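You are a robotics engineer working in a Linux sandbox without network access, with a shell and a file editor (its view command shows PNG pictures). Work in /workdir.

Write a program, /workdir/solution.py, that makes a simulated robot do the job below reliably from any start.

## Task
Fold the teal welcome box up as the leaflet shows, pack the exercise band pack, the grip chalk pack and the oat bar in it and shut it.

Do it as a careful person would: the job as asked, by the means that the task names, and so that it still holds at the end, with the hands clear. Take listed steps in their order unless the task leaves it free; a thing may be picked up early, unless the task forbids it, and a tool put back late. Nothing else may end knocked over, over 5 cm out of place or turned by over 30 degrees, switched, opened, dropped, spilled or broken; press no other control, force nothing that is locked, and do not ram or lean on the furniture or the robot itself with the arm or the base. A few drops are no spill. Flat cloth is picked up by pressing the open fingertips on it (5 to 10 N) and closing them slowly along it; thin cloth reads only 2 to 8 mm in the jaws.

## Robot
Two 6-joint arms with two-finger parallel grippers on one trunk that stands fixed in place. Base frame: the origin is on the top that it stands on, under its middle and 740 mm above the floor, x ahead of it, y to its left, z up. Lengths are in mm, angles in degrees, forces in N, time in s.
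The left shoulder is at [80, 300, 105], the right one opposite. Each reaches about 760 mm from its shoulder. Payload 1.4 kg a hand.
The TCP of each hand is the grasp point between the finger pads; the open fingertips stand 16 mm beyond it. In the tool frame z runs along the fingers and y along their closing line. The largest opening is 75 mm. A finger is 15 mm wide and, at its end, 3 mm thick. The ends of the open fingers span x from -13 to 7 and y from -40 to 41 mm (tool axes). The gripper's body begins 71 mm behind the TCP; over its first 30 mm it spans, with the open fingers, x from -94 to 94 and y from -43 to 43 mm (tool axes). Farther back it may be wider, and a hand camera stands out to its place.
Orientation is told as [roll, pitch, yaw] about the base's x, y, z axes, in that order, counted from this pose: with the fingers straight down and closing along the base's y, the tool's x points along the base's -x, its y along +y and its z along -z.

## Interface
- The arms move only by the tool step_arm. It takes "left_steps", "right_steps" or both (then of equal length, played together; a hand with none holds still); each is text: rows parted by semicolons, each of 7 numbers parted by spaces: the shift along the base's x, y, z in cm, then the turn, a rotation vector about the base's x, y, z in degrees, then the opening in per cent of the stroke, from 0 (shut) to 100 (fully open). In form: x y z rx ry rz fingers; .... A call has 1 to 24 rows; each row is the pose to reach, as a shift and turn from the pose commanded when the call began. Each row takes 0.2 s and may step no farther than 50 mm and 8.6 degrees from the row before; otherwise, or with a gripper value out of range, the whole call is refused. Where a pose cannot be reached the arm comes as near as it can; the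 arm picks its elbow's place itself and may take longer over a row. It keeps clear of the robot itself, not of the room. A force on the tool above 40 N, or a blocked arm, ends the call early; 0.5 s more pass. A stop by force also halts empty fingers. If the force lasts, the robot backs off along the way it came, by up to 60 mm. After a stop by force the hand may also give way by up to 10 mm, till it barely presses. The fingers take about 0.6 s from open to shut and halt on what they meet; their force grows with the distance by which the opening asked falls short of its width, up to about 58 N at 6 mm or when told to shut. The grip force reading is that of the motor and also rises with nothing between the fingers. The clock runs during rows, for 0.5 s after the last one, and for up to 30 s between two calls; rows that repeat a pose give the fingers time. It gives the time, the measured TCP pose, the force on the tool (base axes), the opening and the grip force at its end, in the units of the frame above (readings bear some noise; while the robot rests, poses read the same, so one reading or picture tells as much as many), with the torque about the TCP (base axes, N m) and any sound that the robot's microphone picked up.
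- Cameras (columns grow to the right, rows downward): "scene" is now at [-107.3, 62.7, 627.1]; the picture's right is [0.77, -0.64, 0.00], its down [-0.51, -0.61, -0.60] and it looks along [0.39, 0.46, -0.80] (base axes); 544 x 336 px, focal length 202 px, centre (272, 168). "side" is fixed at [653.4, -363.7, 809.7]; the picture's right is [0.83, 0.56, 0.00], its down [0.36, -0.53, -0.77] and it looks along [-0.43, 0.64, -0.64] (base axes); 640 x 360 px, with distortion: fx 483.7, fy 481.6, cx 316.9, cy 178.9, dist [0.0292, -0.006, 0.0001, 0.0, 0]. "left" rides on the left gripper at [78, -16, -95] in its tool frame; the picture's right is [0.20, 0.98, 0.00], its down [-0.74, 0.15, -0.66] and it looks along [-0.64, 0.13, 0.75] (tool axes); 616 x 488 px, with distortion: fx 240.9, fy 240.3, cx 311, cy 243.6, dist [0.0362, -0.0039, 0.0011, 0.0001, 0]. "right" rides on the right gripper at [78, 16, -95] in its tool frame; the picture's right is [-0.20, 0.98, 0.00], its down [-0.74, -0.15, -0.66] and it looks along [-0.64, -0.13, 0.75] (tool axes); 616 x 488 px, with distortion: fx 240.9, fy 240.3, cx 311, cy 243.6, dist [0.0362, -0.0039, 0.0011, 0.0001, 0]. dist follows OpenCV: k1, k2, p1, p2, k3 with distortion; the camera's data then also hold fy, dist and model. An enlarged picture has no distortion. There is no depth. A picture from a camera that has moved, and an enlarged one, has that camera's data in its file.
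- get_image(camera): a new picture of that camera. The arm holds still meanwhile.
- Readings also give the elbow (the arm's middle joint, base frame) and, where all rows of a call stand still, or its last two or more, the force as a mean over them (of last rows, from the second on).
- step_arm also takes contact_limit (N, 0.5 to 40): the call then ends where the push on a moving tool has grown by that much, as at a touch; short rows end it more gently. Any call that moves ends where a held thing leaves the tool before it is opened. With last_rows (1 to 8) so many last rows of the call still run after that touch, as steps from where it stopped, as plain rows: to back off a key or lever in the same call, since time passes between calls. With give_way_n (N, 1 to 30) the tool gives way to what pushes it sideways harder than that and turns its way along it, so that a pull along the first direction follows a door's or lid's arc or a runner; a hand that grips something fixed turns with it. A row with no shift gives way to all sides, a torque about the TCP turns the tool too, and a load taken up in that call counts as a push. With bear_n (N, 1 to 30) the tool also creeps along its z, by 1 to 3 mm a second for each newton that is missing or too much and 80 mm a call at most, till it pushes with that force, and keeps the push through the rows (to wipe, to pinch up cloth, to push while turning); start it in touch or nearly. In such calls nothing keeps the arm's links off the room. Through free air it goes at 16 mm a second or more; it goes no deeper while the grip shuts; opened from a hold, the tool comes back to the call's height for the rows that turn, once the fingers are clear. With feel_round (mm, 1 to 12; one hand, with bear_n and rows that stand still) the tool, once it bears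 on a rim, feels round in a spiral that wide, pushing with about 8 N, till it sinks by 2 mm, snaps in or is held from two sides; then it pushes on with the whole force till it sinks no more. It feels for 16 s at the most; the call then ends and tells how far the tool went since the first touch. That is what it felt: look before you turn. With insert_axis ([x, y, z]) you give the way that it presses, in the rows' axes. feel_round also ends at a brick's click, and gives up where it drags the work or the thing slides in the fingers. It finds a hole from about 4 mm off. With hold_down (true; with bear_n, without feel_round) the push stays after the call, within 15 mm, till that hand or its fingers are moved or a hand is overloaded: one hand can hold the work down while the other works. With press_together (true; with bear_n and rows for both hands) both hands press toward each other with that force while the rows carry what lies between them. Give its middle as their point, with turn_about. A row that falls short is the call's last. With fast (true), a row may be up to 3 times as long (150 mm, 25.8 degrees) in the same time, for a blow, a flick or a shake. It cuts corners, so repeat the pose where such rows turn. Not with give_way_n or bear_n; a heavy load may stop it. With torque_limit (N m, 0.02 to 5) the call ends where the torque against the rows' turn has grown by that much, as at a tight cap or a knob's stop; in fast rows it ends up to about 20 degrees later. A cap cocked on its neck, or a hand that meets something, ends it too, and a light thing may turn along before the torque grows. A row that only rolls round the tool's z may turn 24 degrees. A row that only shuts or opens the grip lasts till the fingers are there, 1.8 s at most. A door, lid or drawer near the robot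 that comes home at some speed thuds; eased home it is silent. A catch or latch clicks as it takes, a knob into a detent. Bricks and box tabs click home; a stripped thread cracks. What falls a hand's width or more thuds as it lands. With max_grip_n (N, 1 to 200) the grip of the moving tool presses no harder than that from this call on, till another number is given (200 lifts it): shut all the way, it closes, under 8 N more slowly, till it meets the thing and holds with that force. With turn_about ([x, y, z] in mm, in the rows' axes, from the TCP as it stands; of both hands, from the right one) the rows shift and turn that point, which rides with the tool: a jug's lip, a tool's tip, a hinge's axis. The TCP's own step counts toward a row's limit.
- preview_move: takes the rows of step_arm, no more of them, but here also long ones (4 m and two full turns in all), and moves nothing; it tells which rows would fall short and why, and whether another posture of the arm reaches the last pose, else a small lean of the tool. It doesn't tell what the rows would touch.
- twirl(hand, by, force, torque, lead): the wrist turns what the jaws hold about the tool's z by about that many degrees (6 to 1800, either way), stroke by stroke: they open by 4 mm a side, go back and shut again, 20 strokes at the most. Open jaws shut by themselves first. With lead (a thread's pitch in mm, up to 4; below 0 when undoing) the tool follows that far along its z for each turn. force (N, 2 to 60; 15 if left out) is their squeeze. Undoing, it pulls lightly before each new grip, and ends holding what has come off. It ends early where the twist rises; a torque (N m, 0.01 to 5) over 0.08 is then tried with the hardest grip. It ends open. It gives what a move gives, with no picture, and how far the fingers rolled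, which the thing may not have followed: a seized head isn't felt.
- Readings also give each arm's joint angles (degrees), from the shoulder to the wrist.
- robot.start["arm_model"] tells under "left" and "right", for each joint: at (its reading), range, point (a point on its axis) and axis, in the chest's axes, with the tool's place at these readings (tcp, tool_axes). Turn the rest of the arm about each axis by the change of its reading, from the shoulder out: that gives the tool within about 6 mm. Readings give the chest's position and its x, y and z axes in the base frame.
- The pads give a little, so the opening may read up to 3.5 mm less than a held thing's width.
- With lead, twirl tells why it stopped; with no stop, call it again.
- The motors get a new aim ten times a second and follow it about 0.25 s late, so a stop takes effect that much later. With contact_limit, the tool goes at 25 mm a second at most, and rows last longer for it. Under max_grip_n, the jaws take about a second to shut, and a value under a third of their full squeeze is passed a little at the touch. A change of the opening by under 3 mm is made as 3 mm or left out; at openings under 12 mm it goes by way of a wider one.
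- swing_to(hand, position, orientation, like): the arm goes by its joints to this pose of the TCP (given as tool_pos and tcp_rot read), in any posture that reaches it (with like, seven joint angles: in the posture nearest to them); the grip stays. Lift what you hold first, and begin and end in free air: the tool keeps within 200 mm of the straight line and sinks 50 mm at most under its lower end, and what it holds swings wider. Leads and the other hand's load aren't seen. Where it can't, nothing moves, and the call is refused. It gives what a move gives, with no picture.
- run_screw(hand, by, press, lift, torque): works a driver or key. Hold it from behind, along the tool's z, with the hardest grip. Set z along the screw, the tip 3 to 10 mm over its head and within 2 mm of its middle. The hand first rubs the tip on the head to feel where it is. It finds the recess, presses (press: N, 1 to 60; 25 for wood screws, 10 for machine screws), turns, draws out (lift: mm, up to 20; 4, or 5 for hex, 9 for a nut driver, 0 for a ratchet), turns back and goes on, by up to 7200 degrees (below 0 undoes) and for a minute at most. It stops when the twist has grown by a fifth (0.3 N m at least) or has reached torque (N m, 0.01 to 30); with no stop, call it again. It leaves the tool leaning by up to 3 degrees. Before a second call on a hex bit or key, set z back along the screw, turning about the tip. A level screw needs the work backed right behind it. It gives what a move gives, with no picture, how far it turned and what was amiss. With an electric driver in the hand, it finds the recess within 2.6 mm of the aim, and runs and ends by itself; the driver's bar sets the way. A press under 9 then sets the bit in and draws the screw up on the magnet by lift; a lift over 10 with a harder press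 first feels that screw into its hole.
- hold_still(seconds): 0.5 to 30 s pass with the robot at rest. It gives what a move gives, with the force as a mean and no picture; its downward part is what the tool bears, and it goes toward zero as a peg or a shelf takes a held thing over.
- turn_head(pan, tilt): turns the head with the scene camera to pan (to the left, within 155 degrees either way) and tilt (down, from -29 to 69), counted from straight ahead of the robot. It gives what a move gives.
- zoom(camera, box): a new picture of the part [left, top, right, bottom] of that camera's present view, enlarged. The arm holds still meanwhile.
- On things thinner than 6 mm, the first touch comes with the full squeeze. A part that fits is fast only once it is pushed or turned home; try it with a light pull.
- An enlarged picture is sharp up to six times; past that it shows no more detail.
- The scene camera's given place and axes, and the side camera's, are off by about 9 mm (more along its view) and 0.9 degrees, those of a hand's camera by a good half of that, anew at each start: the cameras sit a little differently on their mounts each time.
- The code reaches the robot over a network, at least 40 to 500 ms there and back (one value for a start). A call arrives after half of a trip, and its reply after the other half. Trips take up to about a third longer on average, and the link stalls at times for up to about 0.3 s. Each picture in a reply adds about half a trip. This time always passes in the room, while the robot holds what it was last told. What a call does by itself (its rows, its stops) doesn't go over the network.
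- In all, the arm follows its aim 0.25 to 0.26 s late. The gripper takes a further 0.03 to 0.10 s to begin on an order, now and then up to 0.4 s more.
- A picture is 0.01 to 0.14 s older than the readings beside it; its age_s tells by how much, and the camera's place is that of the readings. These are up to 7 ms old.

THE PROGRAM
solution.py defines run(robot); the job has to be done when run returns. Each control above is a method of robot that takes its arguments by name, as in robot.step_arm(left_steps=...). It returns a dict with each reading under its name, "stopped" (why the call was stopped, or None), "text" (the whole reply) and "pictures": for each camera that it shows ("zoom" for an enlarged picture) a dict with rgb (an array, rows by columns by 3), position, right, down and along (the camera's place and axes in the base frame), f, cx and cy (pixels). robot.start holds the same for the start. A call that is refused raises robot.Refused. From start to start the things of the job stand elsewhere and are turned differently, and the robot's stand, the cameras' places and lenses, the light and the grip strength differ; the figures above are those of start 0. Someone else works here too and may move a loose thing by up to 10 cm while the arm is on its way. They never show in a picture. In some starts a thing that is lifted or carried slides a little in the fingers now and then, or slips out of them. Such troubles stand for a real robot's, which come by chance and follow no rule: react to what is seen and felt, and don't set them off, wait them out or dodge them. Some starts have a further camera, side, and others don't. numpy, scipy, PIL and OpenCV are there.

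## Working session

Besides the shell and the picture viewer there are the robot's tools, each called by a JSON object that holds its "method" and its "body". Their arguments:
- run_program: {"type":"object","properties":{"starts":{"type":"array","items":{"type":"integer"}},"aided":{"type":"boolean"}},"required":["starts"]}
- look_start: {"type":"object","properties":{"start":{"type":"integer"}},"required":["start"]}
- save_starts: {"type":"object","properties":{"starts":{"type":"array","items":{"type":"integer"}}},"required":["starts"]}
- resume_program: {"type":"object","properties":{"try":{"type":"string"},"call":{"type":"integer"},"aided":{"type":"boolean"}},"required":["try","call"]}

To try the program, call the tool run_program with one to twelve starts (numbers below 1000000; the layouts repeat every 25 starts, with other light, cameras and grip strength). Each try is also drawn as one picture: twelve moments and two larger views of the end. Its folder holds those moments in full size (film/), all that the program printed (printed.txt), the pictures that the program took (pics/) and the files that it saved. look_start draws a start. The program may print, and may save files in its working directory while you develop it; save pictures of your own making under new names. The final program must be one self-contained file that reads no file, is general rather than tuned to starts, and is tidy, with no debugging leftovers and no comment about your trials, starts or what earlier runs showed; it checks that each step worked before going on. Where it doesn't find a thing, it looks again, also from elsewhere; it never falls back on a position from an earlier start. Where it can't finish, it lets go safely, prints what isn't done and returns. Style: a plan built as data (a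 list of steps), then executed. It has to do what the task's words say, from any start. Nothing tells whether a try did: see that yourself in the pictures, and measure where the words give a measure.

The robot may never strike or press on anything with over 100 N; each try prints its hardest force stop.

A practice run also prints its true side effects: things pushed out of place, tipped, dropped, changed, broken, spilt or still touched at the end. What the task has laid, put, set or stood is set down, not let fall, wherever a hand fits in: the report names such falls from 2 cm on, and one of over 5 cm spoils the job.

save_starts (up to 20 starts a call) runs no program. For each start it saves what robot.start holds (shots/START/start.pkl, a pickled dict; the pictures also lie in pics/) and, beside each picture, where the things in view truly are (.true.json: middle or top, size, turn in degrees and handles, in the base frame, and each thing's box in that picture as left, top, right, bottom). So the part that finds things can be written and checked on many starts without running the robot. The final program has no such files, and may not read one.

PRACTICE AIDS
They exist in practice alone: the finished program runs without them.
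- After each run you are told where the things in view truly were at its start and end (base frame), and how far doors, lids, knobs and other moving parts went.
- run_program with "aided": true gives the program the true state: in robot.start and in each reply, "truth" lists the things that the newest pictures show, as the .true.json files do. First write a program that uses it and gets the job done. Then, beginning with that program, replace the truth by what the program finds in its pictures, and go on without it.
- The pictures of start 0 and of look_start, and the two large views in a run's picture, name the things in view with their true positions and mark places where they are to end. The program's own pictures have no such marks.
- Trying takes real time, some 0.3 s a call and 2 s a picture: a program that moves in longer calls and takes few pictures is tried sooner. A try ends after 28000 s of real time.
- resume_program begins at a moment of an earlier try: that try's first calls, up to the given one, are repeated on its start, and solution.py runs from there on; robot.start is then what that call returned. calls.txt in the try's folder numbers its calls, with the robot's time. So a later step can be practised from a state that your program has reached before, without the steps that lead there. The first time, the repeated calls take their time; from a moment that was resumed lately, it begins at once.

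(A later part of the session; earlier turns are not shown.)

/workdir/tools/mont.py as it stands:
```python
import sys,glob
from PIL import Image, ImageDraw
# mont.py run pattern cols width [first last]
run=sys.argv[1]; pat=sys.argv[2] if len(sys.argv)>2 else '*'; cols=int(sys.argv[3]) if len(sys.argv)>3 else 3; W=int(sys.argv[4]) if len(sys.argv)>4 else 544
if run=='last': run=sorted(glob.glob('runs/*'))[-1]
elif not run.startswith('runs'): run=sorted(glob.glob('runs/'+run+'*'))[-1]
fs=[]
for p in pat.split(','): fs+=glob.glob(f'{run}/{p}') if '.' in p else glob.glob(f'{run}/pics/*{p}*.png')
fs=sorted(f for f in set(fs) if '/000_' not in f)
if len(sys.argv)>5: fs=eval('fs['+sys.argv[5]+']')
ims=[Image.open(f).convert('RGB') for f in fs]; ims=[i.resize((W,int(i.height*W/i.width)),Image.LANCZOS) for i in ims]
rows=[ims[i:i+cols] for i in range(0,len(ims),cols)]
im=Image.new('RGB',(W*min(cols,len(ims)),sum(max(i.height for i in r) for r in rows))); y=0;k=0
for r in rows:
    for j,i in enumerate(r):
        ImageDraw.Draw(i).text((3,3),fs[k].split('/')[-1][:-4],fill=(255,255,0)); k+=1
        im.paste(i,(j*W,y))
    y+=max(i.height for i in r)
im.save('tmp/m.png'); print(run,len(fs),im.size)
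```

```bash
cd /workdir && cat src/f_fold.py src/g_pack.py
```

```text
# ------------------------------------------------------------------- folding

def other(hand):
    return "right" if hand == "left" else "left"


def ramp(a, start, end):
    return float(np.clip((a - start) / (end - start), 0, 1))


def between(table, a):
    """The row of a table, less its first column, where that column is a."""
    table = np.array(table, float)
    return [np.interp(a, table[:, 0], column) for column in table.T[1:]]


def touching(name, folds, point, A):
    """Where shut fingertips with axes A touch the outer face of a panel, those axes, and the face's inward normal."""
    R, t = panel_pose(name, folds)
    n = R @ EZ
    return R @ vec(*point, 0) + t - n * (6.5 * abs(n @ A[:, 0]) + 3 * abs(n @ A[:, 1])), A, n


def leaning(ahead, inward, camera):
    """Axes of fingers that point so many degrees toward +x and -y, with the camera at a heading."""
    azimuth = heading([ahead, -inward])
    return pointing(azimuth, np.hypot(ahead, inward), camera + 90 - azimuth)


def beside(P, A, gap):
    """The middle of the jaws when the tip of the finger on the -y side is at P."""
    return P + A[:, 1] * np.sign(A[1, 1]) * gap / 2


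FRONT_GRIP = leaning(0, 28, 90)


class Folder(Hands):
    def pin(self, hand, x, y, A, force, height=45):
        """Hold the card down with the shut fingers."""
        arm = self.arms[hand]
        self.go_to(hand, vec(x, y, height), A, 0)
        self.move(hand, (vec(x, y, 13), A))
        self.trim(hand, within=2)
        self.move(hand, (vec(x, y, 4), A), (vec(x, y, 3), A, 0, -6 * EZ), step=5)
        for _ in range(5):
            lack = force - self.reply[hand + "_ft_force"][2]
            if lack < 2:
                break
            self.play(**{hand: [(arm.aim, arm.grip, arm.push - min(lack, 6) * EZ)]})

    def unpin(self, hand, height=60):
        arm = self.arms[hand]
        p, R = arm.tip()
        self.play(**{hand: arm.line([(p, R), (p + EZ * 12, R), (p + EZ * height - R[:, 2] * [20, 20, 0], R)])})

    def sweep(self, hand, way, angles, force, most=12, chunk=3, tag=None):
        """Lead the fingertips along way(angle), which gives their place, their axes, the direction
        in which the card resists, and perhaps their gap.

        The push in that direction grows with the fingertips' lag. Returns the lag at the end."""
        parts = [angles[k:k + chunk] for k in range(0, len(angles), chunk)]
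        for k, part in enumerate(parts + [angles[-1:]] * 3):
            ways = [(*way(a), 0)[:4] for a in part]
            stopped = self.move(hand, *[(P, A, gap, force * along) for P, A, along, gap in ways])
            P, A, along, _ = ways[-1]
            lag = (P - self.felt(hand)) @ along
            if tag: look(self,'%s %d f%.1f lag%.1f'%(tag,part[-1],force,lag),[hand])
            if k >= len(parts) - 1 and not stopped and (lag < 2 or force >= most):
                break
            if not stopped:
                force = float(np.clip(force + 0.8 * lag / self.arms[hand].give(self.keyed(P, A, 0, along)[3]), 0, most))
        return lag

    def follow(self, hand, way, angles):
        """Go along way(angle) without pushing."""
        self.move(hand, *[way(a)[:2] for a in angles])

    def carry(self, goal):
        """Take the box by its front wall and bring it toward goal (x, y, yaw), as far as a wrist can turn."""
        start, turn, options = self.box.copy(), wrap(goal[2] - self.box[2]), []

        def held(box, y, roll, z=37):
            return rot_z(box[2]) @ vec(-54, y, z) + [*box[:2], 0], pointing(box[2], 0, roll)

        for hand, y, roll, by in [(h, y, r, t) for h in HANDS for y in (-32, 32) for r in (0, 180) for t in (turn, turn - 360 * np.sign(turn))]:
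            arm, way = self.arms[hand], []
            q = arm.reach(*held(start, y, roll))[0]
            for t in np.linspace(0, 1, 19):
                box = start + vec(*(goal[:2] - start[:2]), by) * t
                q, miss = arm.solve(*held(box, y, roll), q)
                if miss > 1 or abs(q[5]) > 110 or min(self.clearance(hand, q), self.limb_room(hand, q, box)) < 15:
                    break
                way.append(box)
            if way:
                options.append((abs(wrap(goal[2] - way[-1][2])) + np.linalg.norm(goal[:2] - way[-1][:2]) + abs(by) / 100, hand, y, roll, way))
        _, hand, y, roll, way = min(options, key=lambda option: option[0])
        arm, (p, R) = self.arms[hand], held(start, y, roll, 22)
        aside = rot_z(start[2]) @ EX * min(0, 22 - 57.5 * cosd(self.folds["front"]))
        self.go(hand, p + aside + 55 * EZ, R, 100)
        self.play(**{hand: arm.line([(p + aside, R), (p, R, 45), (p + 5 * EZ, R, 25), (p + 11 * EZ, R, 0), (p + 12 * EZ, R, 0)])})
        self.play(**{hand: arm.line([held(box, y, roll, 34) for box in way], 14, 5)})
        self.box = way[-1].copy()
        p, R = held(self.box, y, roll, 34)
        self.play(**{hand: arm.line([(p, R, 20), (p, R, 60), (p, R, 100), (p, R, 100), (p - rot_z(self.box[2]) @ EX * 10 + 50 * EZ, R)])})
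        self.park(hand)

    def dwell(self, seconds):
        """A crease that is held bent for a while springs back less."""
        self.note(self.robot.hold_still(seconds=seconds))

    def lift_front(self):
        """Lift the overhanging end of the front wall, so that it stays partly up."""
        A = pointing(0, 60, 0)

        def way(a):
            R, t = panel_pose("front", {"front": a})
            return R @ vec(-102, 66, 4 * ramp(a, 10, 50) - 7) + t, A, R @ EZ

        self.go_to("left", vec(-138, 66, 25), A, 0)
        self.move("left", (vec(-132, 66, -20), A), (vec(-102, 66, -18), A))
        self.sweep("left", way, np.arange(3, 118, 6), 3, 7)
        self.move("left", *[way(a)[:2] for a in range(105, 34, -10)], (vec(-115, 60, 32), A))
        self.folds["front"] = 60

    def lift_lid(self):
        """Lift the overhanging tuck, so that the back wall rises with the lid and stays partly up."""
        A = pointing(180, 60, 180)

        def way(a):
            R, t = panel_pose("tuck", {"back": a, "lid": min(a, 10)})
            return R @ vec(252, 62, 6 * ramp(a, 20, 60) - 9) + t, pointing(180, *between([(0, 60), (70, 58), (120, 40)], a), 180), R @ EZ

        self.go_to("right", vec(292, 62, 25), A, 0)
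        self.move("right", (vec(288, 62, -26), A), (vec(252, 62, -24), A))
        self.sweep("right", way, np.arange(0, 115, 6), 1, 3)
        self.dwell(3)
        self.move("right", *[way(a)[:2] for a in range(105, 34, -10)], (vec(230, 40, 80), A))
        self.folds["back"] = 60

    def wall_way(self, wall, a):
        A = pointing(0, 62, 0) if wall == "front" else pointing(180, *between([(70, 62), (135, 42)], a), 180)
        return touching(wall, {wall: a}, (-98, 18) if wall == "front" else (100, 0), A)

    def bend_wall(self, wall, hand):
        """Bend a wall that is partly up over as far as it goes."""
        P, A, _ = self.wall_way(wall, 50)
        self.go_to(hand, P * [1.4, 1, 1], A, 0)
        self.sweep(hand, lambda a: self.wall_way(wall, a), np.arange(51, 136, 6), 3, 7)
        self.folds[wall] = 135

    def let_go(self, hand, name, angle):
        """Let a panel that the fingertips hold bent rise with them, till they have turned back about its crease by angle."""
        arm, (parent, point, axis, _) = self.arms[hand], PANELS[name]
        A, t = panel_pose(parent, self.folds)
        p, R = arm.tip()
        pivot, axis = self.to_base(A @ vec(*point, 1.5) + t), rot_z(self.box[2]) @ A @ axis
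        self.play(**{hand: arm.line([(pivot + rot(-axis * a) @ (p - pivot), R) for a in np.linspace(0, angle, 7)])})

    def ear_way(self, wall, e):
        leans = {"front": [(45, -45, 30, 0), (80, -56, 35, -4), (125, -58, 34, -4), (150, -70, 27, -10)],
                 "back": [(-15, -124, 38, 34), (0, -106, 41, 16), (25, -90, 42, 0), (50, -63, 45, -27), (80, -45, 43, -45), (100, -43, 43, -45), (130, -27, 45, -48)]}
        name = f"left {wall} ear"
        return touching(name, {wall: self.folds[wall], name: e}, (70 if wall == "back" else -70, 125), pointing(*between(leans[wall], e)))

    def fold_ear(self, wall, hand, until=160, seconds=10):
        """Push an ear round and hold it overbent."""
        def way(e):
            return self.ear_way(wall, e)

        self.use(hand)
        name = f"{hand} {wall} ear"
        start = self.folds.get(name, 0) - 22
        P, A, _ = way(start)
        self.go_to(hand, P - A[:, 2] * 45, A, 0)
        self.move(hand, (P, A))
        self.sweep(hand, way, np.linspace(start + 10, until, int((until - start) / 9)), 1.5, 5, 4)
        self.dwell(seconds)
        self.follow(hand, way, range(until - 10, 59, -10))
        P, A, _ = way(60)
        self.move(hand, (P - A[:, 2] * 50, A))
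        self.folds[name] = 88

    def hold_front(self, hand):
        """Pinch the front wall, which stands it upright."""
        self.use(hand)
        A, P = FRONT_GRIP, on_panel("front", self.folds, -88, 51, 1.5)
        self.go_to(hand, P + [-6, 0, 0] - A[:, 2] * 50, A, 44)
        self.move(hand, (P + [-6, 0, -3], A), (P + [-3, 0, -3], A, 30), (P + [0, 0, -3], A, 15), *[(vec(-54.5, 51, 33), A, 0)] * 3)
        self.folds["front"] = 90

    def set_front(self, hand, height, force=0):
        """Lift the box by the pinched front wall, or press it on the table."""
        self.use(hand)
        key = vec(-54, 51, 33 + height), FRONT_GRIP, 0
        self.move(hand, key, *[(*key, -f * EZ) for f in (force / 4, force / 2)], step=8)
        if force:
            self.move(hand, (*key, -force * EZ))

    def release(self, hand, gap=50, height=50):
        """Stop pressing, open the jaws and draw the hand back."""
        arm = self.arms[hand]
        p, R = arm.tip()
        self.play(**{hand: arm.line([(p, R), (p, R, 25), *[(p, R, gap / 0.75)] * 2])})
        self.play(**{hand: arm.line([(p, R, gap / 0.75), (p - R[:, 2] * height, R)])})

    def lid_corner(self, angle, away=0):
        """Jaws astride the lid, just above its crease, while the back wall stands at an angle."""
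        A = rot(-EY * (angle - 90)) @ pointing(-90, 62, 90)
        return on_panel("lid", {"back": angle}, 127, 66, 1.5) - A[:, 2] * away, A

    def hold_back(self, hand):
        """Pinch the lid's lower corner, stand the back wall upright and press the box on the table."""
        self.use(hand)
        first = self.folds["back"]
        self.go_to(hand, *self.lid_corner(first, 70), 50)
        self.move(hand, self.lid_corner(first))
        self.trim(hand)
        look(self,'astride',[hand])
        self.move(hand, *[(*self.lid_corner(first), gap) for gap in (30, 15, 0, 0)])
        look(self,'pinch',[hand])
        self.move(hand, *[self.lid_corner(a) for a in np.linspace(first, 90, 6)], *[(*self.lid_corner(90), 0, -f * EZ) for f in (3, 6)])
        look(self,'upright',[hand])
        self.folds["back"] = 90

    def rise_way(self, w):
        """The back of the inner finger lifts the free edge of the side's flap."""
        R, t = panel_pose("left wall", {"left wall": w})
        ahead, inward, gap, under, back = between([(0, -10, 50, 0, 12, 10), (30, -5, 45, 0, 12, 9), (60, 10, 30, 20, 10, 5), (88, 20, 20, 60, 9, 2.5)], w)
        A = leaning(ahead, inward, 180)
        return beside(R @ vec(-18 * ramp(w, 90, 40), 208 - under, -back) + t, A, gap), A, R @ EZ, gap

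    def roll_way(self, a, wall=89):
        """The inner finger rolls the inner wall over, while the outer finger comes to hold the outer wall."""
        top = min(90, 0.62 * a)
        R, t = panel_pose("left inner", {"left wall": wall, "left top": top, "left inner": a - top})
        P = R @ vec(0, 198 + 6 * ramp(a, 60, 140), 0) + t + [-7 * ramp(a, 0, 80), 2.5 * max(0, cosd(a)), 0]
        ahead, inward, outer = between([(0, 20, 20, 150), (45, 28, 20, 116), (90, 33, 16, 104), (120, 33, 10, 93), (148, 33, 0, 90), (158, 33, 1, 89), (172, 33, 8, 89), (180, 33, 5, 89)], a)
        A, gap = leaning(ahead, inward, 180), min(70, (outer + 89 - wall - P[1]) / cosd(inward))
        return beside(P, A, gap), A, R @ EZ, gap

    def raise_side(self, hand):
        """The other hand lifts the box, so that a finger gets under the side's flap and can raise it."""
        self.set_front(other(hand), 28)
        self.use(hand)
        P, A = self.rise_way(8)[:2]
        self.go_to(hand, P + [0, 35, 25], A, 0)
        self.move(hand, (P + [0, 30, 0], A))
        self.trim(hand)
        look(self,'before',[hand])
        self.move(hand, (P, A))
        look(self,'under',[hand])
        self.set_front(other(hand), 0, 11)
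        self.use(hand)
        look(self,'down',[hand])
        self.sweep(hand, self.rise_way, np.linspace(12, 92, 16), 1.2, 2.5, 4, tag='rise')

    def roll_half(self, hand):
        self.use(hand)
        self.sweep(hand, self.roll_way, np.linspace(8, 92, 10), 2, 3, 5, tag='roll')

    def ease_side(self, hand):
        """Let the outer wall lean out a little, so that the back wall can pass its edge."""
        self.use(hand)
        self.move(hand, *[(P, A, gap, 2.5 * n) for wall in (84, 79, 74) for P, A, n, gap in [self.roll_way(92, wall)]])

    def roll_home(self, hand, wall=89):
        self.use(hand)
        for part in np.linspace(94, 180, 18).reshape(-1, 3):
            keys = [(P, A, gap, 2.5 * ramp(a, 170, 130) * n) for a in part for P, A, n, gap in [self.roll_way(a, wall + (89 - wall) * ramp(a, 88, 108))]]
            if self.move(hand, *keys):
                self.move(hand, keys[-1])
            look(self,'roll %d'%part[-1],[hand])
        for inward in (0, 10, 0, 12, 0):
            self.move(hand, *[(vec(-7, 85, 10), leaning(33, inward, 180), 0)] * 2)
            look(self,'squeeze %d'%inward,[hand])
            if self.gap(hand) < 11 and not inward:
                break
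        else:
            raise Trouble("the side wall does not go home")
        self.folds.update({hand + " wall": 90, hand + " top": 85, hand + " inner": 95})
        self.release(hand, 40, 65)

    def press_side(self, hand):
        """Press on the top of a side wall, which drives its tabs home and squares the box."""
        self.use(hand)
        A = leaning(22, 0, 90)
        self.go_to(hand, vec(-12, 83, 90), A, 0)
        self.move(hand, (vec(0, 83, 70), A))
        self.trim(hand)
        for force in (4, 9, 15):
            self.move(hand, (vec(0, 83, 61), A, 0, -force * EZ), step=5)
        look(self,'press',[hand])
        self.unpin(hand, 35)


# ------------------------------------------------------------------- packing

# Each pack's size, and the hue of its wrapper with the spread allowed.
PACKS = {"exercise band pack": (vec(95, 42, 17), 122, 32),
         "grip chalk pack": (vec(55, 40, 17), 220, 17),
         "oat bar": (vec(100, 32, 16), 21, 11)}
CORNERS = np.array([(x, y, z) for x in (-0.5, 0.5) for y in (-0.5, 0.5) for z in (0, 1)])
AROUND = np.array([(cosd(a), sind(a)) for a in range(0, 360, 10)])


def find_pack(cam, name, foot):
    """Fit a pack that stands at height foot to the patch of its colour. Returns (x, y, yaw) and the misfit in mm, or None."""
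    size, hue, spread = PACKS[name]
    eye, level = cam["position"], foot + size[2]
    low = np.maximum(eye[:2] - 450, [-250, -400])
    X, Y = np.meshgrid(np.arange(low[0], EDGE + 20), np.arange(low[1], eye[1] + 450), indexing="ij")
    view = np.nan_to_num(sample(cam["rgb"].astype(np.float32) / 255, project(cam, np.dstack([X, Y, X * 0 + level]))))
    h, s, v = cv2.split(cv2.cvtColor(cv2.GaussianBlur(view, (0, 0), 0.8), cv2.COLOR_RGB2HSV))
    patches = []
    for least in (0.25, 0.35, 0.45, 0.55):
        mask = cv2.morphologyEx(((np.abs(wrap(h - hue)) < spread) & (s > least) & (v > 0.1)).astype(np.uint8), cv2.MORPH_OPEN, np.ones((2, 2)))
        labels = cv2.connectedComponents(cv2.dilate(mask, np.ones((21, 21))))[1] * mask
        areas = np.bincount(labels.ravel())
        patches += [np.argwhere(labels == k).astype(np.float32) for k in np.nonzero((areas > 300) & (areas < 12000))[0]]
    best = None
    for patch in patches:
        seen = ((cv2.convexHull(patch)[:, 0] + low - 0.5) @ AROUND.T).max(0)
        along = np.linalg.eigh(np.cov(patch.T))[1][:, 1]

        def miss(x):
            rays = (CORNERS * size) @ rot_z(x[2]).T + [x[0], x[1], foot] - eye
            return ((eye + rays * (level - eye[2]) / rays[:, 2:])[:, :2] @ AROUND.T).max(0) - seen - x[3]

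        for yaw in heading(along) + vec(0, 60, 120):
            fit = least_squares(lambda x: np.r_[miss(x), 3 * x[3]], [*(patch.mean(0) + low), yaw, 0], loss="soft_l1", max_nfev=15)
            misfit = np.sqrt(np.mean(fit.fun ** 2))
            if best is None or misfit < best[1]:
                best = fit.x[:3], misfit
    return best


BOARD = 8
PACK_GRIP = 6
LOOKOUTS = [(270, 75), (260, 105), (260, 45), (380, 90), (380, 60), (380, 115), (240, 10), (240, -20)]      # reach and heading


class Packer(Folder):
    """The left hand stacks the packs in the middle of the box."""

    def over(self, spot, height, beyond=0):
        """Fingertips over a pack at (x, y, yaw), with the jaws across it and the camera toward the shoulder."""
        inward = heading(self.arms["left"].points[0][:2] - spot[:2])
        A = leaning(0, 0, inward + wrap(2 * (spot[2] - inward)) / 2)
        return vec(*spot[:2], height) - beyond * A[:, 0], A

    def spot_pack(self, name):
        """Find a pack with the hand camera, and end with the open hand above it."""
        for reach, angle in LOOKOUTS:
            self.go("left", *self.over(vec(*(self.arms["left"].points[0] + rot_z(angle) @ EX * reach)[:2], angle), 105), 100)
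            found = find_pack(self.hand_view("left"), name, BOARD)
            for _ in range(4):
                if found is None or found[1] > 15:
                    break
                before = found[0]
                self.go("left", *self.over(before, 90, 18), 100)
                found = find_pack(self.hand_view("left"), name, BOARD)
                print('  pack',name,found)
                if found and found[1] < 3 and np.linalg.norm(found[0][:2] - before[:2]) < 20:
                    return found[0]
        raise Trouble(f"the {name} is not to be seen")

    def holds(self, name):
        return -7 < self.gap("left") - PACKS[name][0][1] < 4

    def pick(self, name):
        """Take a pack up. Returns how far from its middle it is held, or None if it is not in the jaws."""
        arm, size, spot = self.arms["left"], PACKS[name][0], self.spot_pack(name)
        beyond = next((b for b in (0, size[0] / 10) if self.clearance("left", arm.reach(*self.over(spot, 10, b))[0]) > 8), size[0] / 4.5)
        (p, A), wide = self.over(spot, 0, beyond), min(100, (size[1] + 26) / 0.75)
        self.play(free=True, left=arm.line([(p + 40 * EZ, A, wide)]))
        self.trim("left", within=2)
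        self.play(left=arm.line([(p + 16 * EZ, A), (p, A, wide, -EZ)], 8))
        p[2] = arm.tip()[0][2]
        print('  touch',p,arm.tip()[0])
        if p[2] < BOARD + 8:
            self.play(left=arm.line([(p + 3 * EZ, A, wide), (p + 3 * EZ, A, (size[1] + 12) / 0.75)]))
            self.play(left=[(arm.aim, 0, arm.push)], max_grip_n=PACK_GRIP)
            print('  shut',self.gap('left'),self.reply['left_finger_force'])
        self.play(left=arm.line([(p + 15 * EZ, A), (p + 36 * EZ, A)], 12))
        return beyond if self.holds(name) else None

    def stow(self, name, floor):
        """Carry the held pack low over the table, and set it down in the box at height floor. Returns whether it got there."""
        self.use("left")
        arm, A, wide = self.arms["left"], leaning(5, 0, 90), PACKS[name][0][1] + 5
        way = [arm.reach(*self.keyed(vec(-25, y, z), A)[:2])[0] for y, z in ((230, 42), (175, 70))]
        stopped = self.play(left=arm.arc(way[0]) + arm.arc(way[1], start=way[0]))
        if stopped or not self.holds(name) or self.move("left", (vec(-15, 150, 80), A), (vec(-12, 30, 80), A), (vec(0, -4, 72), A)):
            return False
        self.trim("left")
        look(self,'over',['left'])
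        self.move("left", (vec(3, -2, floor + 14), A), (vec(3, -2, floor + 5), A), step=8)
        look(self,'down',['left'])
        there, P = self.holds(name), self.felt("left")
        self.play(left=[(arm.aim, wide / 0.75, arm.push)], max_grip_n=200)
        look(self,'open',['left'])
        self.move("left", (P + EZ - A[:, 2] * 20, A), (P - A[:, 2] * (78 - P[2]), A), step=12)
        self.move("left", (vec(-22, 30, 84), A), (vec(-30, 170, 84), A), step=30)
        return there
```

```bash
cd /workdir && ls runs/059_start0/pics | tail -20 && python3 tools/mont.py last zoom 4 480
```

```text
621_zoom.json
621_zoom.png
623_zoom.json
623_zoom.png
625_zoom.json
625_zoom.png
627_zoom.json
627_zoom.png
629_zoom.json
629_zoom.png
631_zoom.json
631_zoom.png
633_zoom.json
633_zoom.png
635_zoom.json
635_zoom.png
639_zoom.json
639_zoom.png
642_zoom.json
642_zoom.png
runs/059_start0 21 (1920, 1776)
```

View /workdir/tmp/m.png

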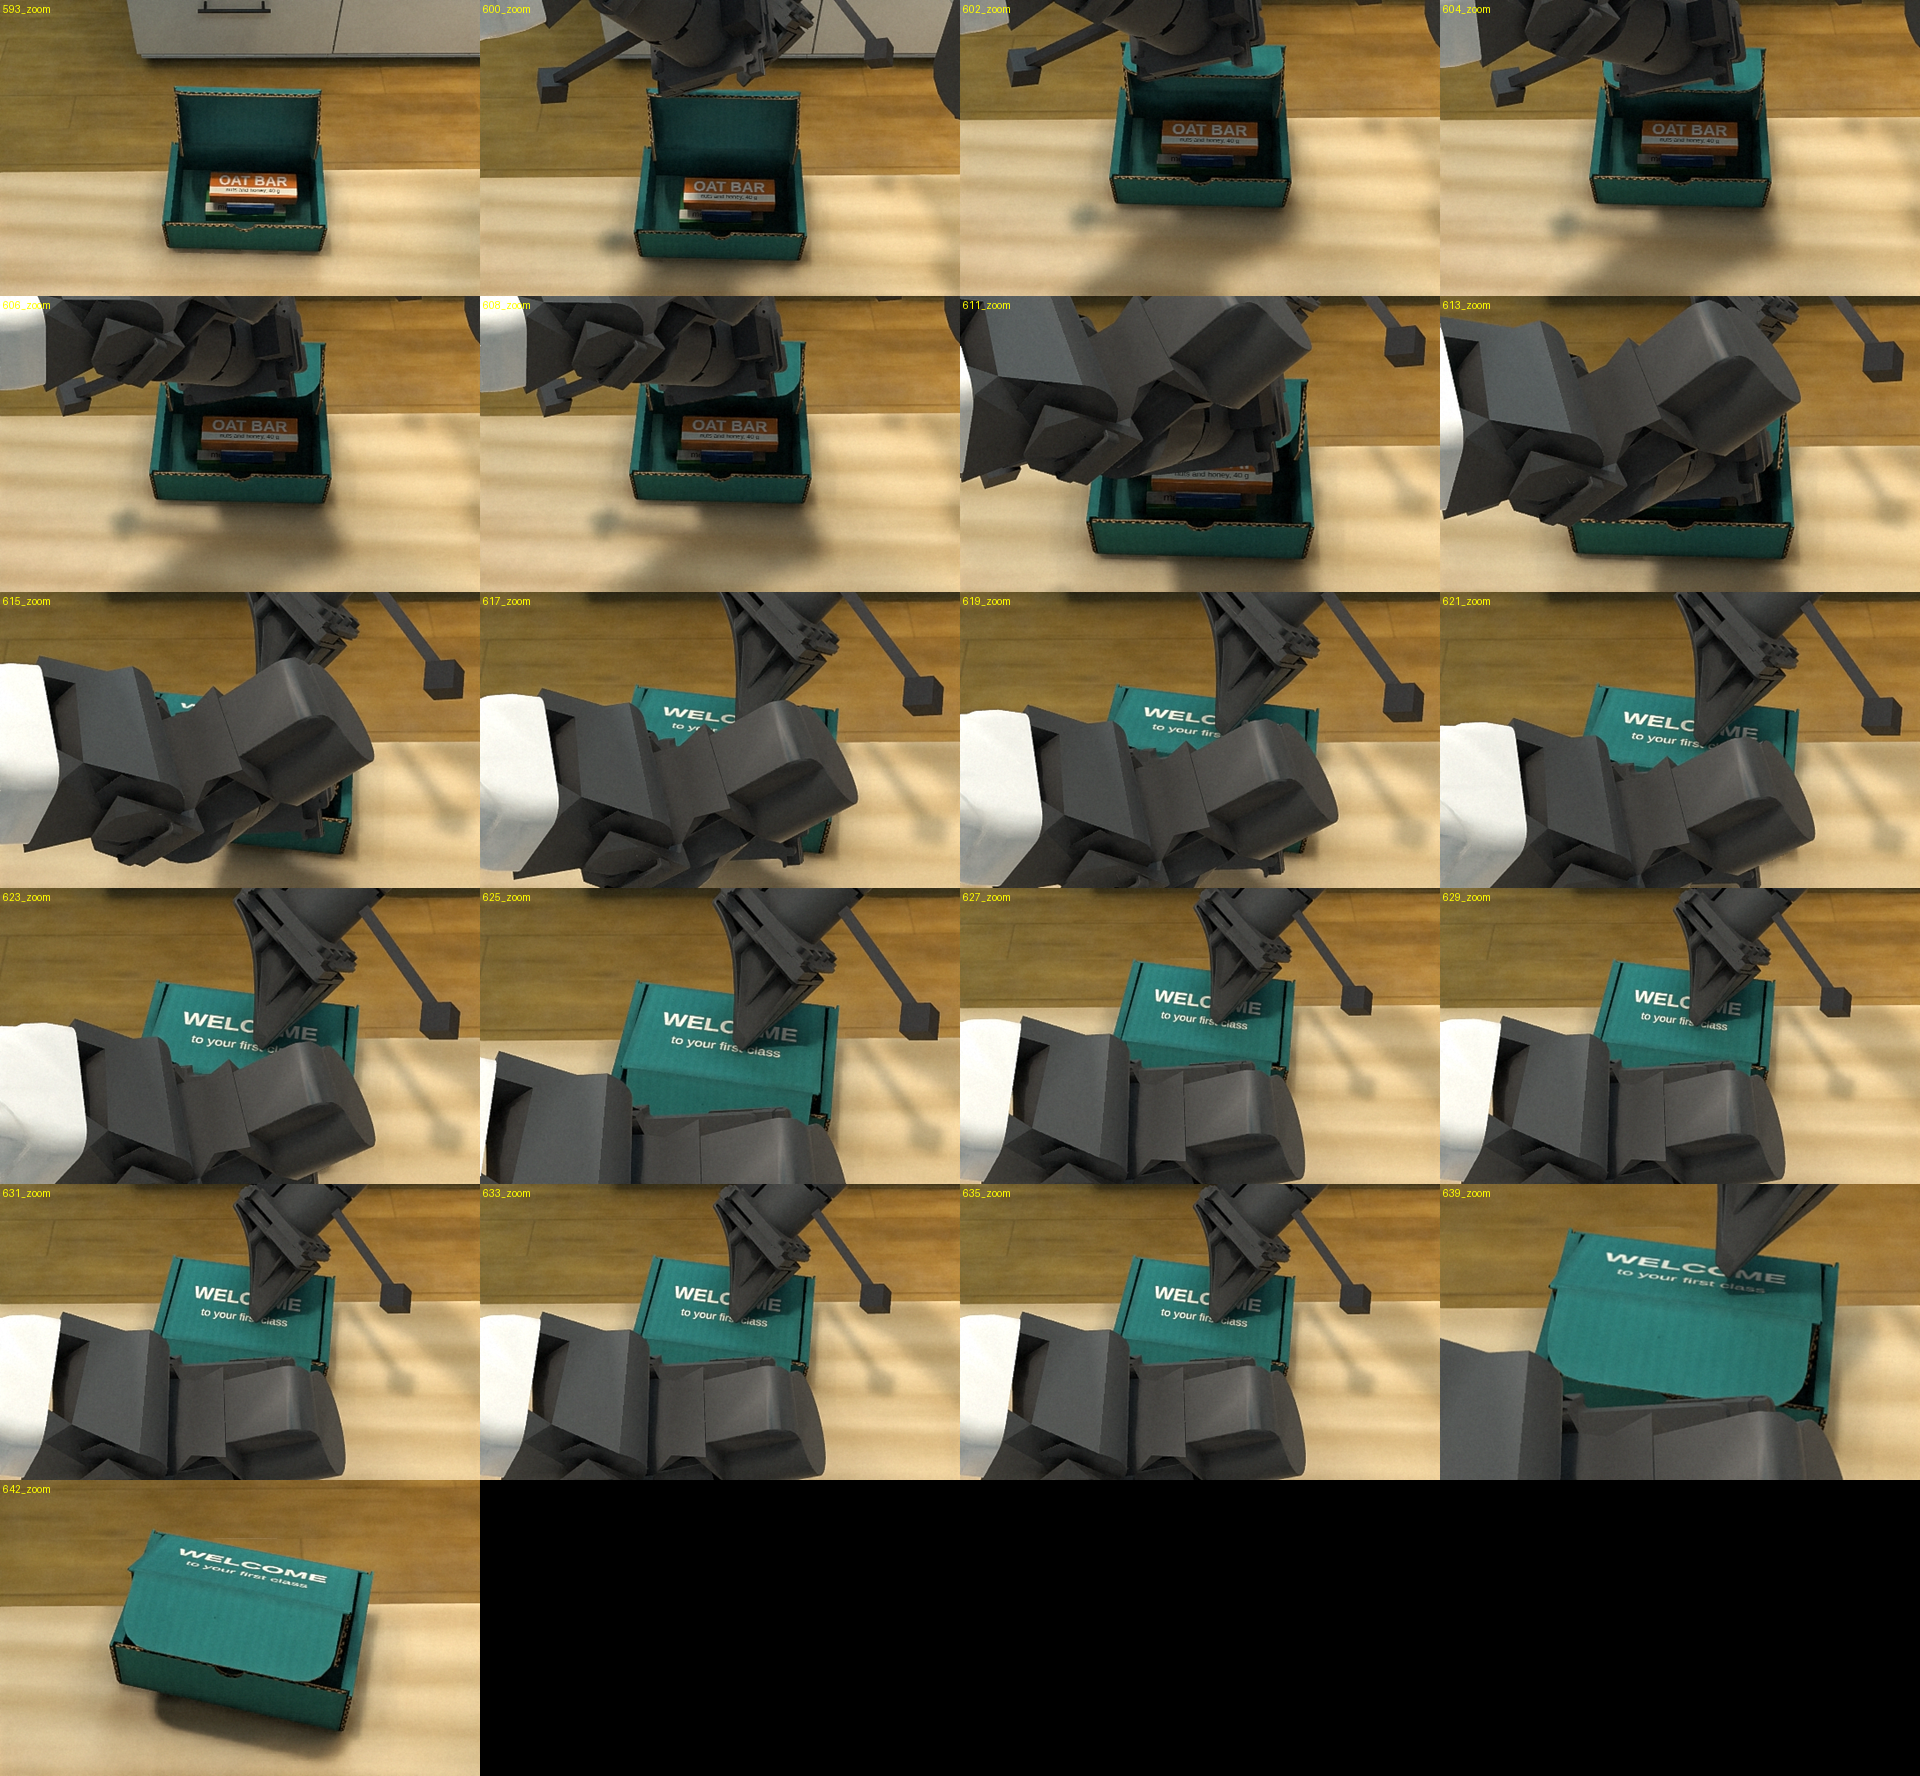

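```bash
cd /workdir && cat tools/off.py && sed -n 1,140p src/c_vis.py
```

```text
import pickle,sys,glob
src=''.join(open(f).read() for f in sorted(glob.glob('/workdir/src/[a-z]_*.py'))+['/workdir/src/dev.py'])
exec(src)
class Fake: pass
def fake(n=0):
    r=Fake(); r.start=pickle.load(open(f'/workdir/shots/{n}/start.pkl','rb')); b=Hands(r); b.box=vec(236,0,0); return b
def F(**k):
    d={}
    for n,v in k.items():
        n=n.replace('_',' ')
        if n in PANELS: d[n]=v
        else: d['left '+n]=d['right '+n]=v
    return d
def saved(path,cls=None):
    r=Fake(); r.start={}; r.Refused=Exception; return restore(cls or Hands,r,'/workdir/runs/'+path)
import json
from PIL import Image
def loadpic(b,png):
    c=json.load(open(png[:-4]+'.json')); c={k:(np.array(v) if isinstance(v,list) else v) for k,v in c.items()}; c['rgb']=np.array(Image.open(png).convert('RGB'))
    return placed(c,*b.head_camera(c))
def overlay(cam,box,folds,balls=np.zeros((0,4)),s=2):
    im=cv2.resize(cam['rgb'],None,fx=s,fy=s,interpolation=cv2.INTER_CUBIC); v=in_box(cam,box)
    for u in project(v,rim_points(folds,seen_rims(v,folds,balls))[0]): cv2.circle(im,tuple(np.round(u*s-.5).astype(int)),1,(255,0,0),-1)
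    return im
def tipfor(name,folds,point,lean):
    R,t=panel_pose(name,folds); n=R@EZ; A=pointing(*lean)
    return R@vec(*point,0)+t-n*(6.5*abs(n@A[:,0])+3*abs(n@A[:,1]))
def rooms(b,hand,q,grip,folds,skip=18):
    p,R=b.arms[hand].tip(q); H=hand_points(hand,grip*.75); H=H[H[:,2]<-skip]; W=H@R.T+p
    on=np.where(W[:,0]<EDGE+3,W[:,2],np.hypot(W[:,0]-EDGE,np.maximum(W[:,2],0))).min()
    P=(W-[*b.box[:2],0])@rot_z(b.box[2]); best=(1e9,'',0)
    for name in PANELS:
        R,t=panel_pose(name,folds); Q=(P-t)@R; u,v=np.clip(Q[:,:2]*2+600.5,0,1199).astype(int).T
        d=np.hypot(OUTSIDE[name][v,u]+np.maximum(np.abs(Q[:,:2]).max(1)-300,0),Q[:,2]-1.5)-1.5; i=d.argmin()
        if d[i]<best[0]: best=(d[i],name,H[i])
    own,limbs=b.arms[hand].spheres(q); d=card_room((np.vstack([own[-2:],limbs[-4:]])[:,:3]-[*b.box[:2],0])@rot_z(b.box[2]),folds)-36
    if d<best[0]: best=(d,'ARM',(0,0,0))
    return best,on
def span(b,hand,key,foldlist,cont=False,skip=18):
    p,R,g,_=b.keyed(*key); a=b.arms[hand]; q,m=a.solve(p,R) if cont else a.reach(p,R); a.aim=q
    rs=[rooms(b,hand,q,g or 0,f,skip) for f in foldlist]
    print(hand[0],np.round(key[0]).astype(int),'q',np.round(q).astype(int),'MISS%.0f'%m if m>1 else '','clr%.0f'%b.clearance(hand,q),'T%.0f'%rs[0][1],
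      ' '.join('%.0f%s'%(r[0][0],'(%s@%d,%d,%d)'%(''.join(w[:2] for w in r[0][1].split()),*r[0][2]) if r[0][0]<8 else '') for r in rs))

# ----------------------------------------------------------------- the blank
# Box axes: origin under the middle of the floor, x toward the lid, z up.

EAR = [(57.5, 85), (57.5, 130.5), (61, 134.2), (94, 134.2), (108.5, 109.5), (109.5, 85)]
FRONT_EAR = [(-x, y) for x, y in EAR]
WING = [(114.5, 77.2), (117, 87), (123, 96), (132, 105), (143, 114), (160, 125), (193, 125), (210, 77.2)]
NOTCH = [(-101, 0), (-102.5, 5.5), (-106, 9.3), (-111.5, 11)]
TUCK_END = [(216, 72), (250, 72), (259, 69.6), (265.6, 63), (268, 54), (268, 0)]
HALF_OUTLINE = [
    NOTCH + [(-111.5, 85)] + FRONT_EAR[:0:-1],
    [(-55.5, 136), (-55.5, 146.3), (-51.5, 146.3), (-48.5, 208), (-39, 208)], [(-18, 208), (18, 208)],
    [(39, 208), (48.5, 208), (51.5, 146.3), (55.5, 146.3), (55.5, 136)],
    EAR[1:], WING[1:] + [(216, 77.2)] + TUCK_END,
    [(-17, 79), (-17, 83.6), (-39.5, 83.6), (-39.5, 79), (-17, 79)],
    [(17, 79), (39.5, 79), (39.5, 83.6), (17, 83.6), (17, 79)]]


def box_panels():
    """Each panel's parent, a point on its crease, the crease's axis, and its outline in the flat blank."""
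    def both(half):
        return half + [(x, -y) for x, y in half[::-1] if y]

    panels = {"floor": (None, (0, 0), EY, both([(-54, 88.3), (54, 88.3)])),
              "front": ("floor", (-54, 0), EY, both(NOTCH + [(-111.5, 85), (-54, 85)])),
              "back": ("floor", (54, 0), -EY, both([(54, 85), (112.2, 85)])),
              "lid": ("back", (112.2, 0), -EY, both([(112.2, 77.2), (216, 77.2)])),
              "tuck": ("lid", (216, 0), -EY, both(TUCK_END))}
    for h, s in SIGN.items():
        for name, parent, outline in (
                ("front ear", "front", FRONT_EAR), ("back ear", "back", EAR), ("wing", "lid", WING),
                ("wall", "floor", [(-55.5, 88.3), (-55.5, 146.3), (55.5, 146.3), (55.5, 88.3)]),
                ("top", h + " wall", [(-51.5, 146.3), (-51.5, 153.1), (51.5, 153.1), (51.5, 146.3)]),
                ("inner", h + " top", [(-51.5, 153.1), (-48.5, 208), (48.5, 208), (51.5, 153.1)])):
            panels[f"{h} {name}"] = (parent, (0, s * outline[0][1]), s * EX, [(x, s * y) for x, y in outline])
    return panels


PANELS = box_panels()


def panel_pose(name, folds):
    """The turn and shift that take a panel from the flat blank to where it is with creases bent by folds."""
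    parent, point, axis, _ = PANELS[name]
    if parent is None:
        return np.eye(3), np.zeros(3)
    (A, t), R, pivot = panel_pose(parent, folds), rot(axis * folds.get(name, 0)), vec(*point, 1.5)
    return A @ R, A @ (pivot - R @ pivot) + t


def on_panel(name, folds, *P):
    R, t = panel_pose(name, folds)
    return R @ vec(*P) + t


def flat_outline():
    """Points along the cut edges of the flat blank, with their outward normals."""
    points, normals = [], []
    for line in HALF_OUTLINE:
        for a, b in zip(np.array(line, float), np.array(line[1:], float)):
            n, t = max(1, round(np.linalg.norm(b - a) / 5)), unit(b - a)
            for k in range(n):
                for s in (1, -1):
                    points.append([*((a + (b - a) * (k + 0.5) / n) * [1, s]), 3])
                    normals.append([-t[1], t[0] * s, 0])
    return np.array(points), np.array(normals)


FLAT_POINTS, FLAT_NORMALS = flat_outline()


def panel_rims():
    """Each panel's mask, and points round both its faces with their outward normals and whether the edge is cut."""
    masks, rims = {}, {}
    for name, (_, _, _, outline) in PANELS.items():
        outline = np.array(outline, float)
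        masks[name] = cv2.fillPoly(np.zeros((1200, 1200), np.uint8), [np.round(outline * 2 + 600).astype(np.int32)], 1)
        turning = np.sign(cv2.contourArea(outline.astype(np.float32), True))
        rim = []
        for a, b in zip(outline, np.roll(outline, -1, 0)):
            n, t = max(1, round(np.linalg.norm(b - a) / 5)), unit(b - a) * turning
            rim += [[*(a + (b - a) * (k + 0.5) / n), z, t[1], -t[0], 0] for k in range(n) for z in (0, 3)]
        rims[name] = np.array(rim)
    return masks, rims


MASKS, RIMS = panel_rims()
OUTSIDE = {name: cv2.distanceTransform(1 - mask, cv2.DIST_L2, 5) / 2 for name, mask in MASKS.items()}


@lru_cache
def hand_points(hand, gap):
    """Points on a hand's surface, in tool axes from the fingertips. A finger is a triangle with its straight edge at +x."""
    def block(*spans):
        return np.stack(np.meshgrid(*[np.linspace(a, b, int((b - a) / 12) + 2) for a, b in spans]), -1).reshape(-1, 3)

    fingers = []
    for z in (0, 5, 10, 16, 22, 29, 36, 44, 52, 60, 68, 78):
        wide, thick = np.interp(z, (0, 8, 52, 68), (5, 13, 60, 93)), np.interp(z, (0, 20, 30, 65), (2.5, 5.5, 9, 27))
        fingers += [(x, s * (gap / 2 + y), -z) for s in (1, -1) for y in (0, thick) for x in np.linspace(-wide, 7, int(wide / 12) + 2)]
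    motor = [(31 * cosd(a) - 43, 31 * sind(a), -z) for a in range(0, 360, 24) for z in range(110, 215, 13)]
    side = -18 * SIGN[hand]
    stalk = [(x, side * x / 85 + y, x / 12 - z) for x in range(-10, 80, 10) for y in (-6, 6) for z in (132, 143)]
    return np.vstack([fingers, block((-93, 7), (-45, 45), (-103, -79)), block((-92, -70), (-17, 17), (-127, -110)), motor,
                      stalk, block((74, 106), (side - 15, side + 15), (-143, -111))])


def card_room(points, folds):
    """The least distance from points in box axes to the card."""
    least = np.inf
    for name in PANELS:
        R, t = panel_pose(name, folds)
        P = (points - t) @ R
        inside = np.clip(P[:, :2], -299, 299)
        u, v = (inside * 2 + 600.5).astype(int).T
        least = min(least, np.hypot(OUTSIDE[name][v, u] + np.abs(P[:, :2] - inside).max(1), P[:, 2] - 1.5).min() - 1.5)
    return least


def first_card(origin, points, poses):
    """For rays through points: how far along each the first card lies (1 at the point), and whether it shows a face."""
    near, face = np.full(len(points), np.inf), np.zeros(len(points), bool)
    for name, (R, t) in poses.items():
        o, d = (origin - t) @ R, (points - origin) @ R
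        for z in (0, 3):
            s = (z - o[2]) / np.where(np.abs(d[:, 2]) < 1e-6, 1e-6, d[:, 2])
            u, v = np.clip((o[:2] + s[:, None] * d[:, :2]) * 2 + 600.5, 0, 1199).astype(int).T
            hit = (MASKS[name][v, u] > 0) & (s > 0) & (s < near)
            near[hit], face[hit] = s[hit], (o[2] > 1.5) == (z == 3)
    return near, face


def rim_points(folds, chosen=None):
    """The rim points of the folded box and their normals and tangents, all or only the chosen."""
    parts = []
    for name, rim in RIMS.items():
        R, t = panel_pose(name, folds)
        parts.append(np.hstack([rim[:, :3] @ R.T + t, rim[:, 3:] @ R.T, np.cross(EZ, rim[:, 3:]) @ R.T]))
    parts = np.vstack(parts)
    return np.split(parts if chosen is None else parts[chosen], 3, axis=1)
```

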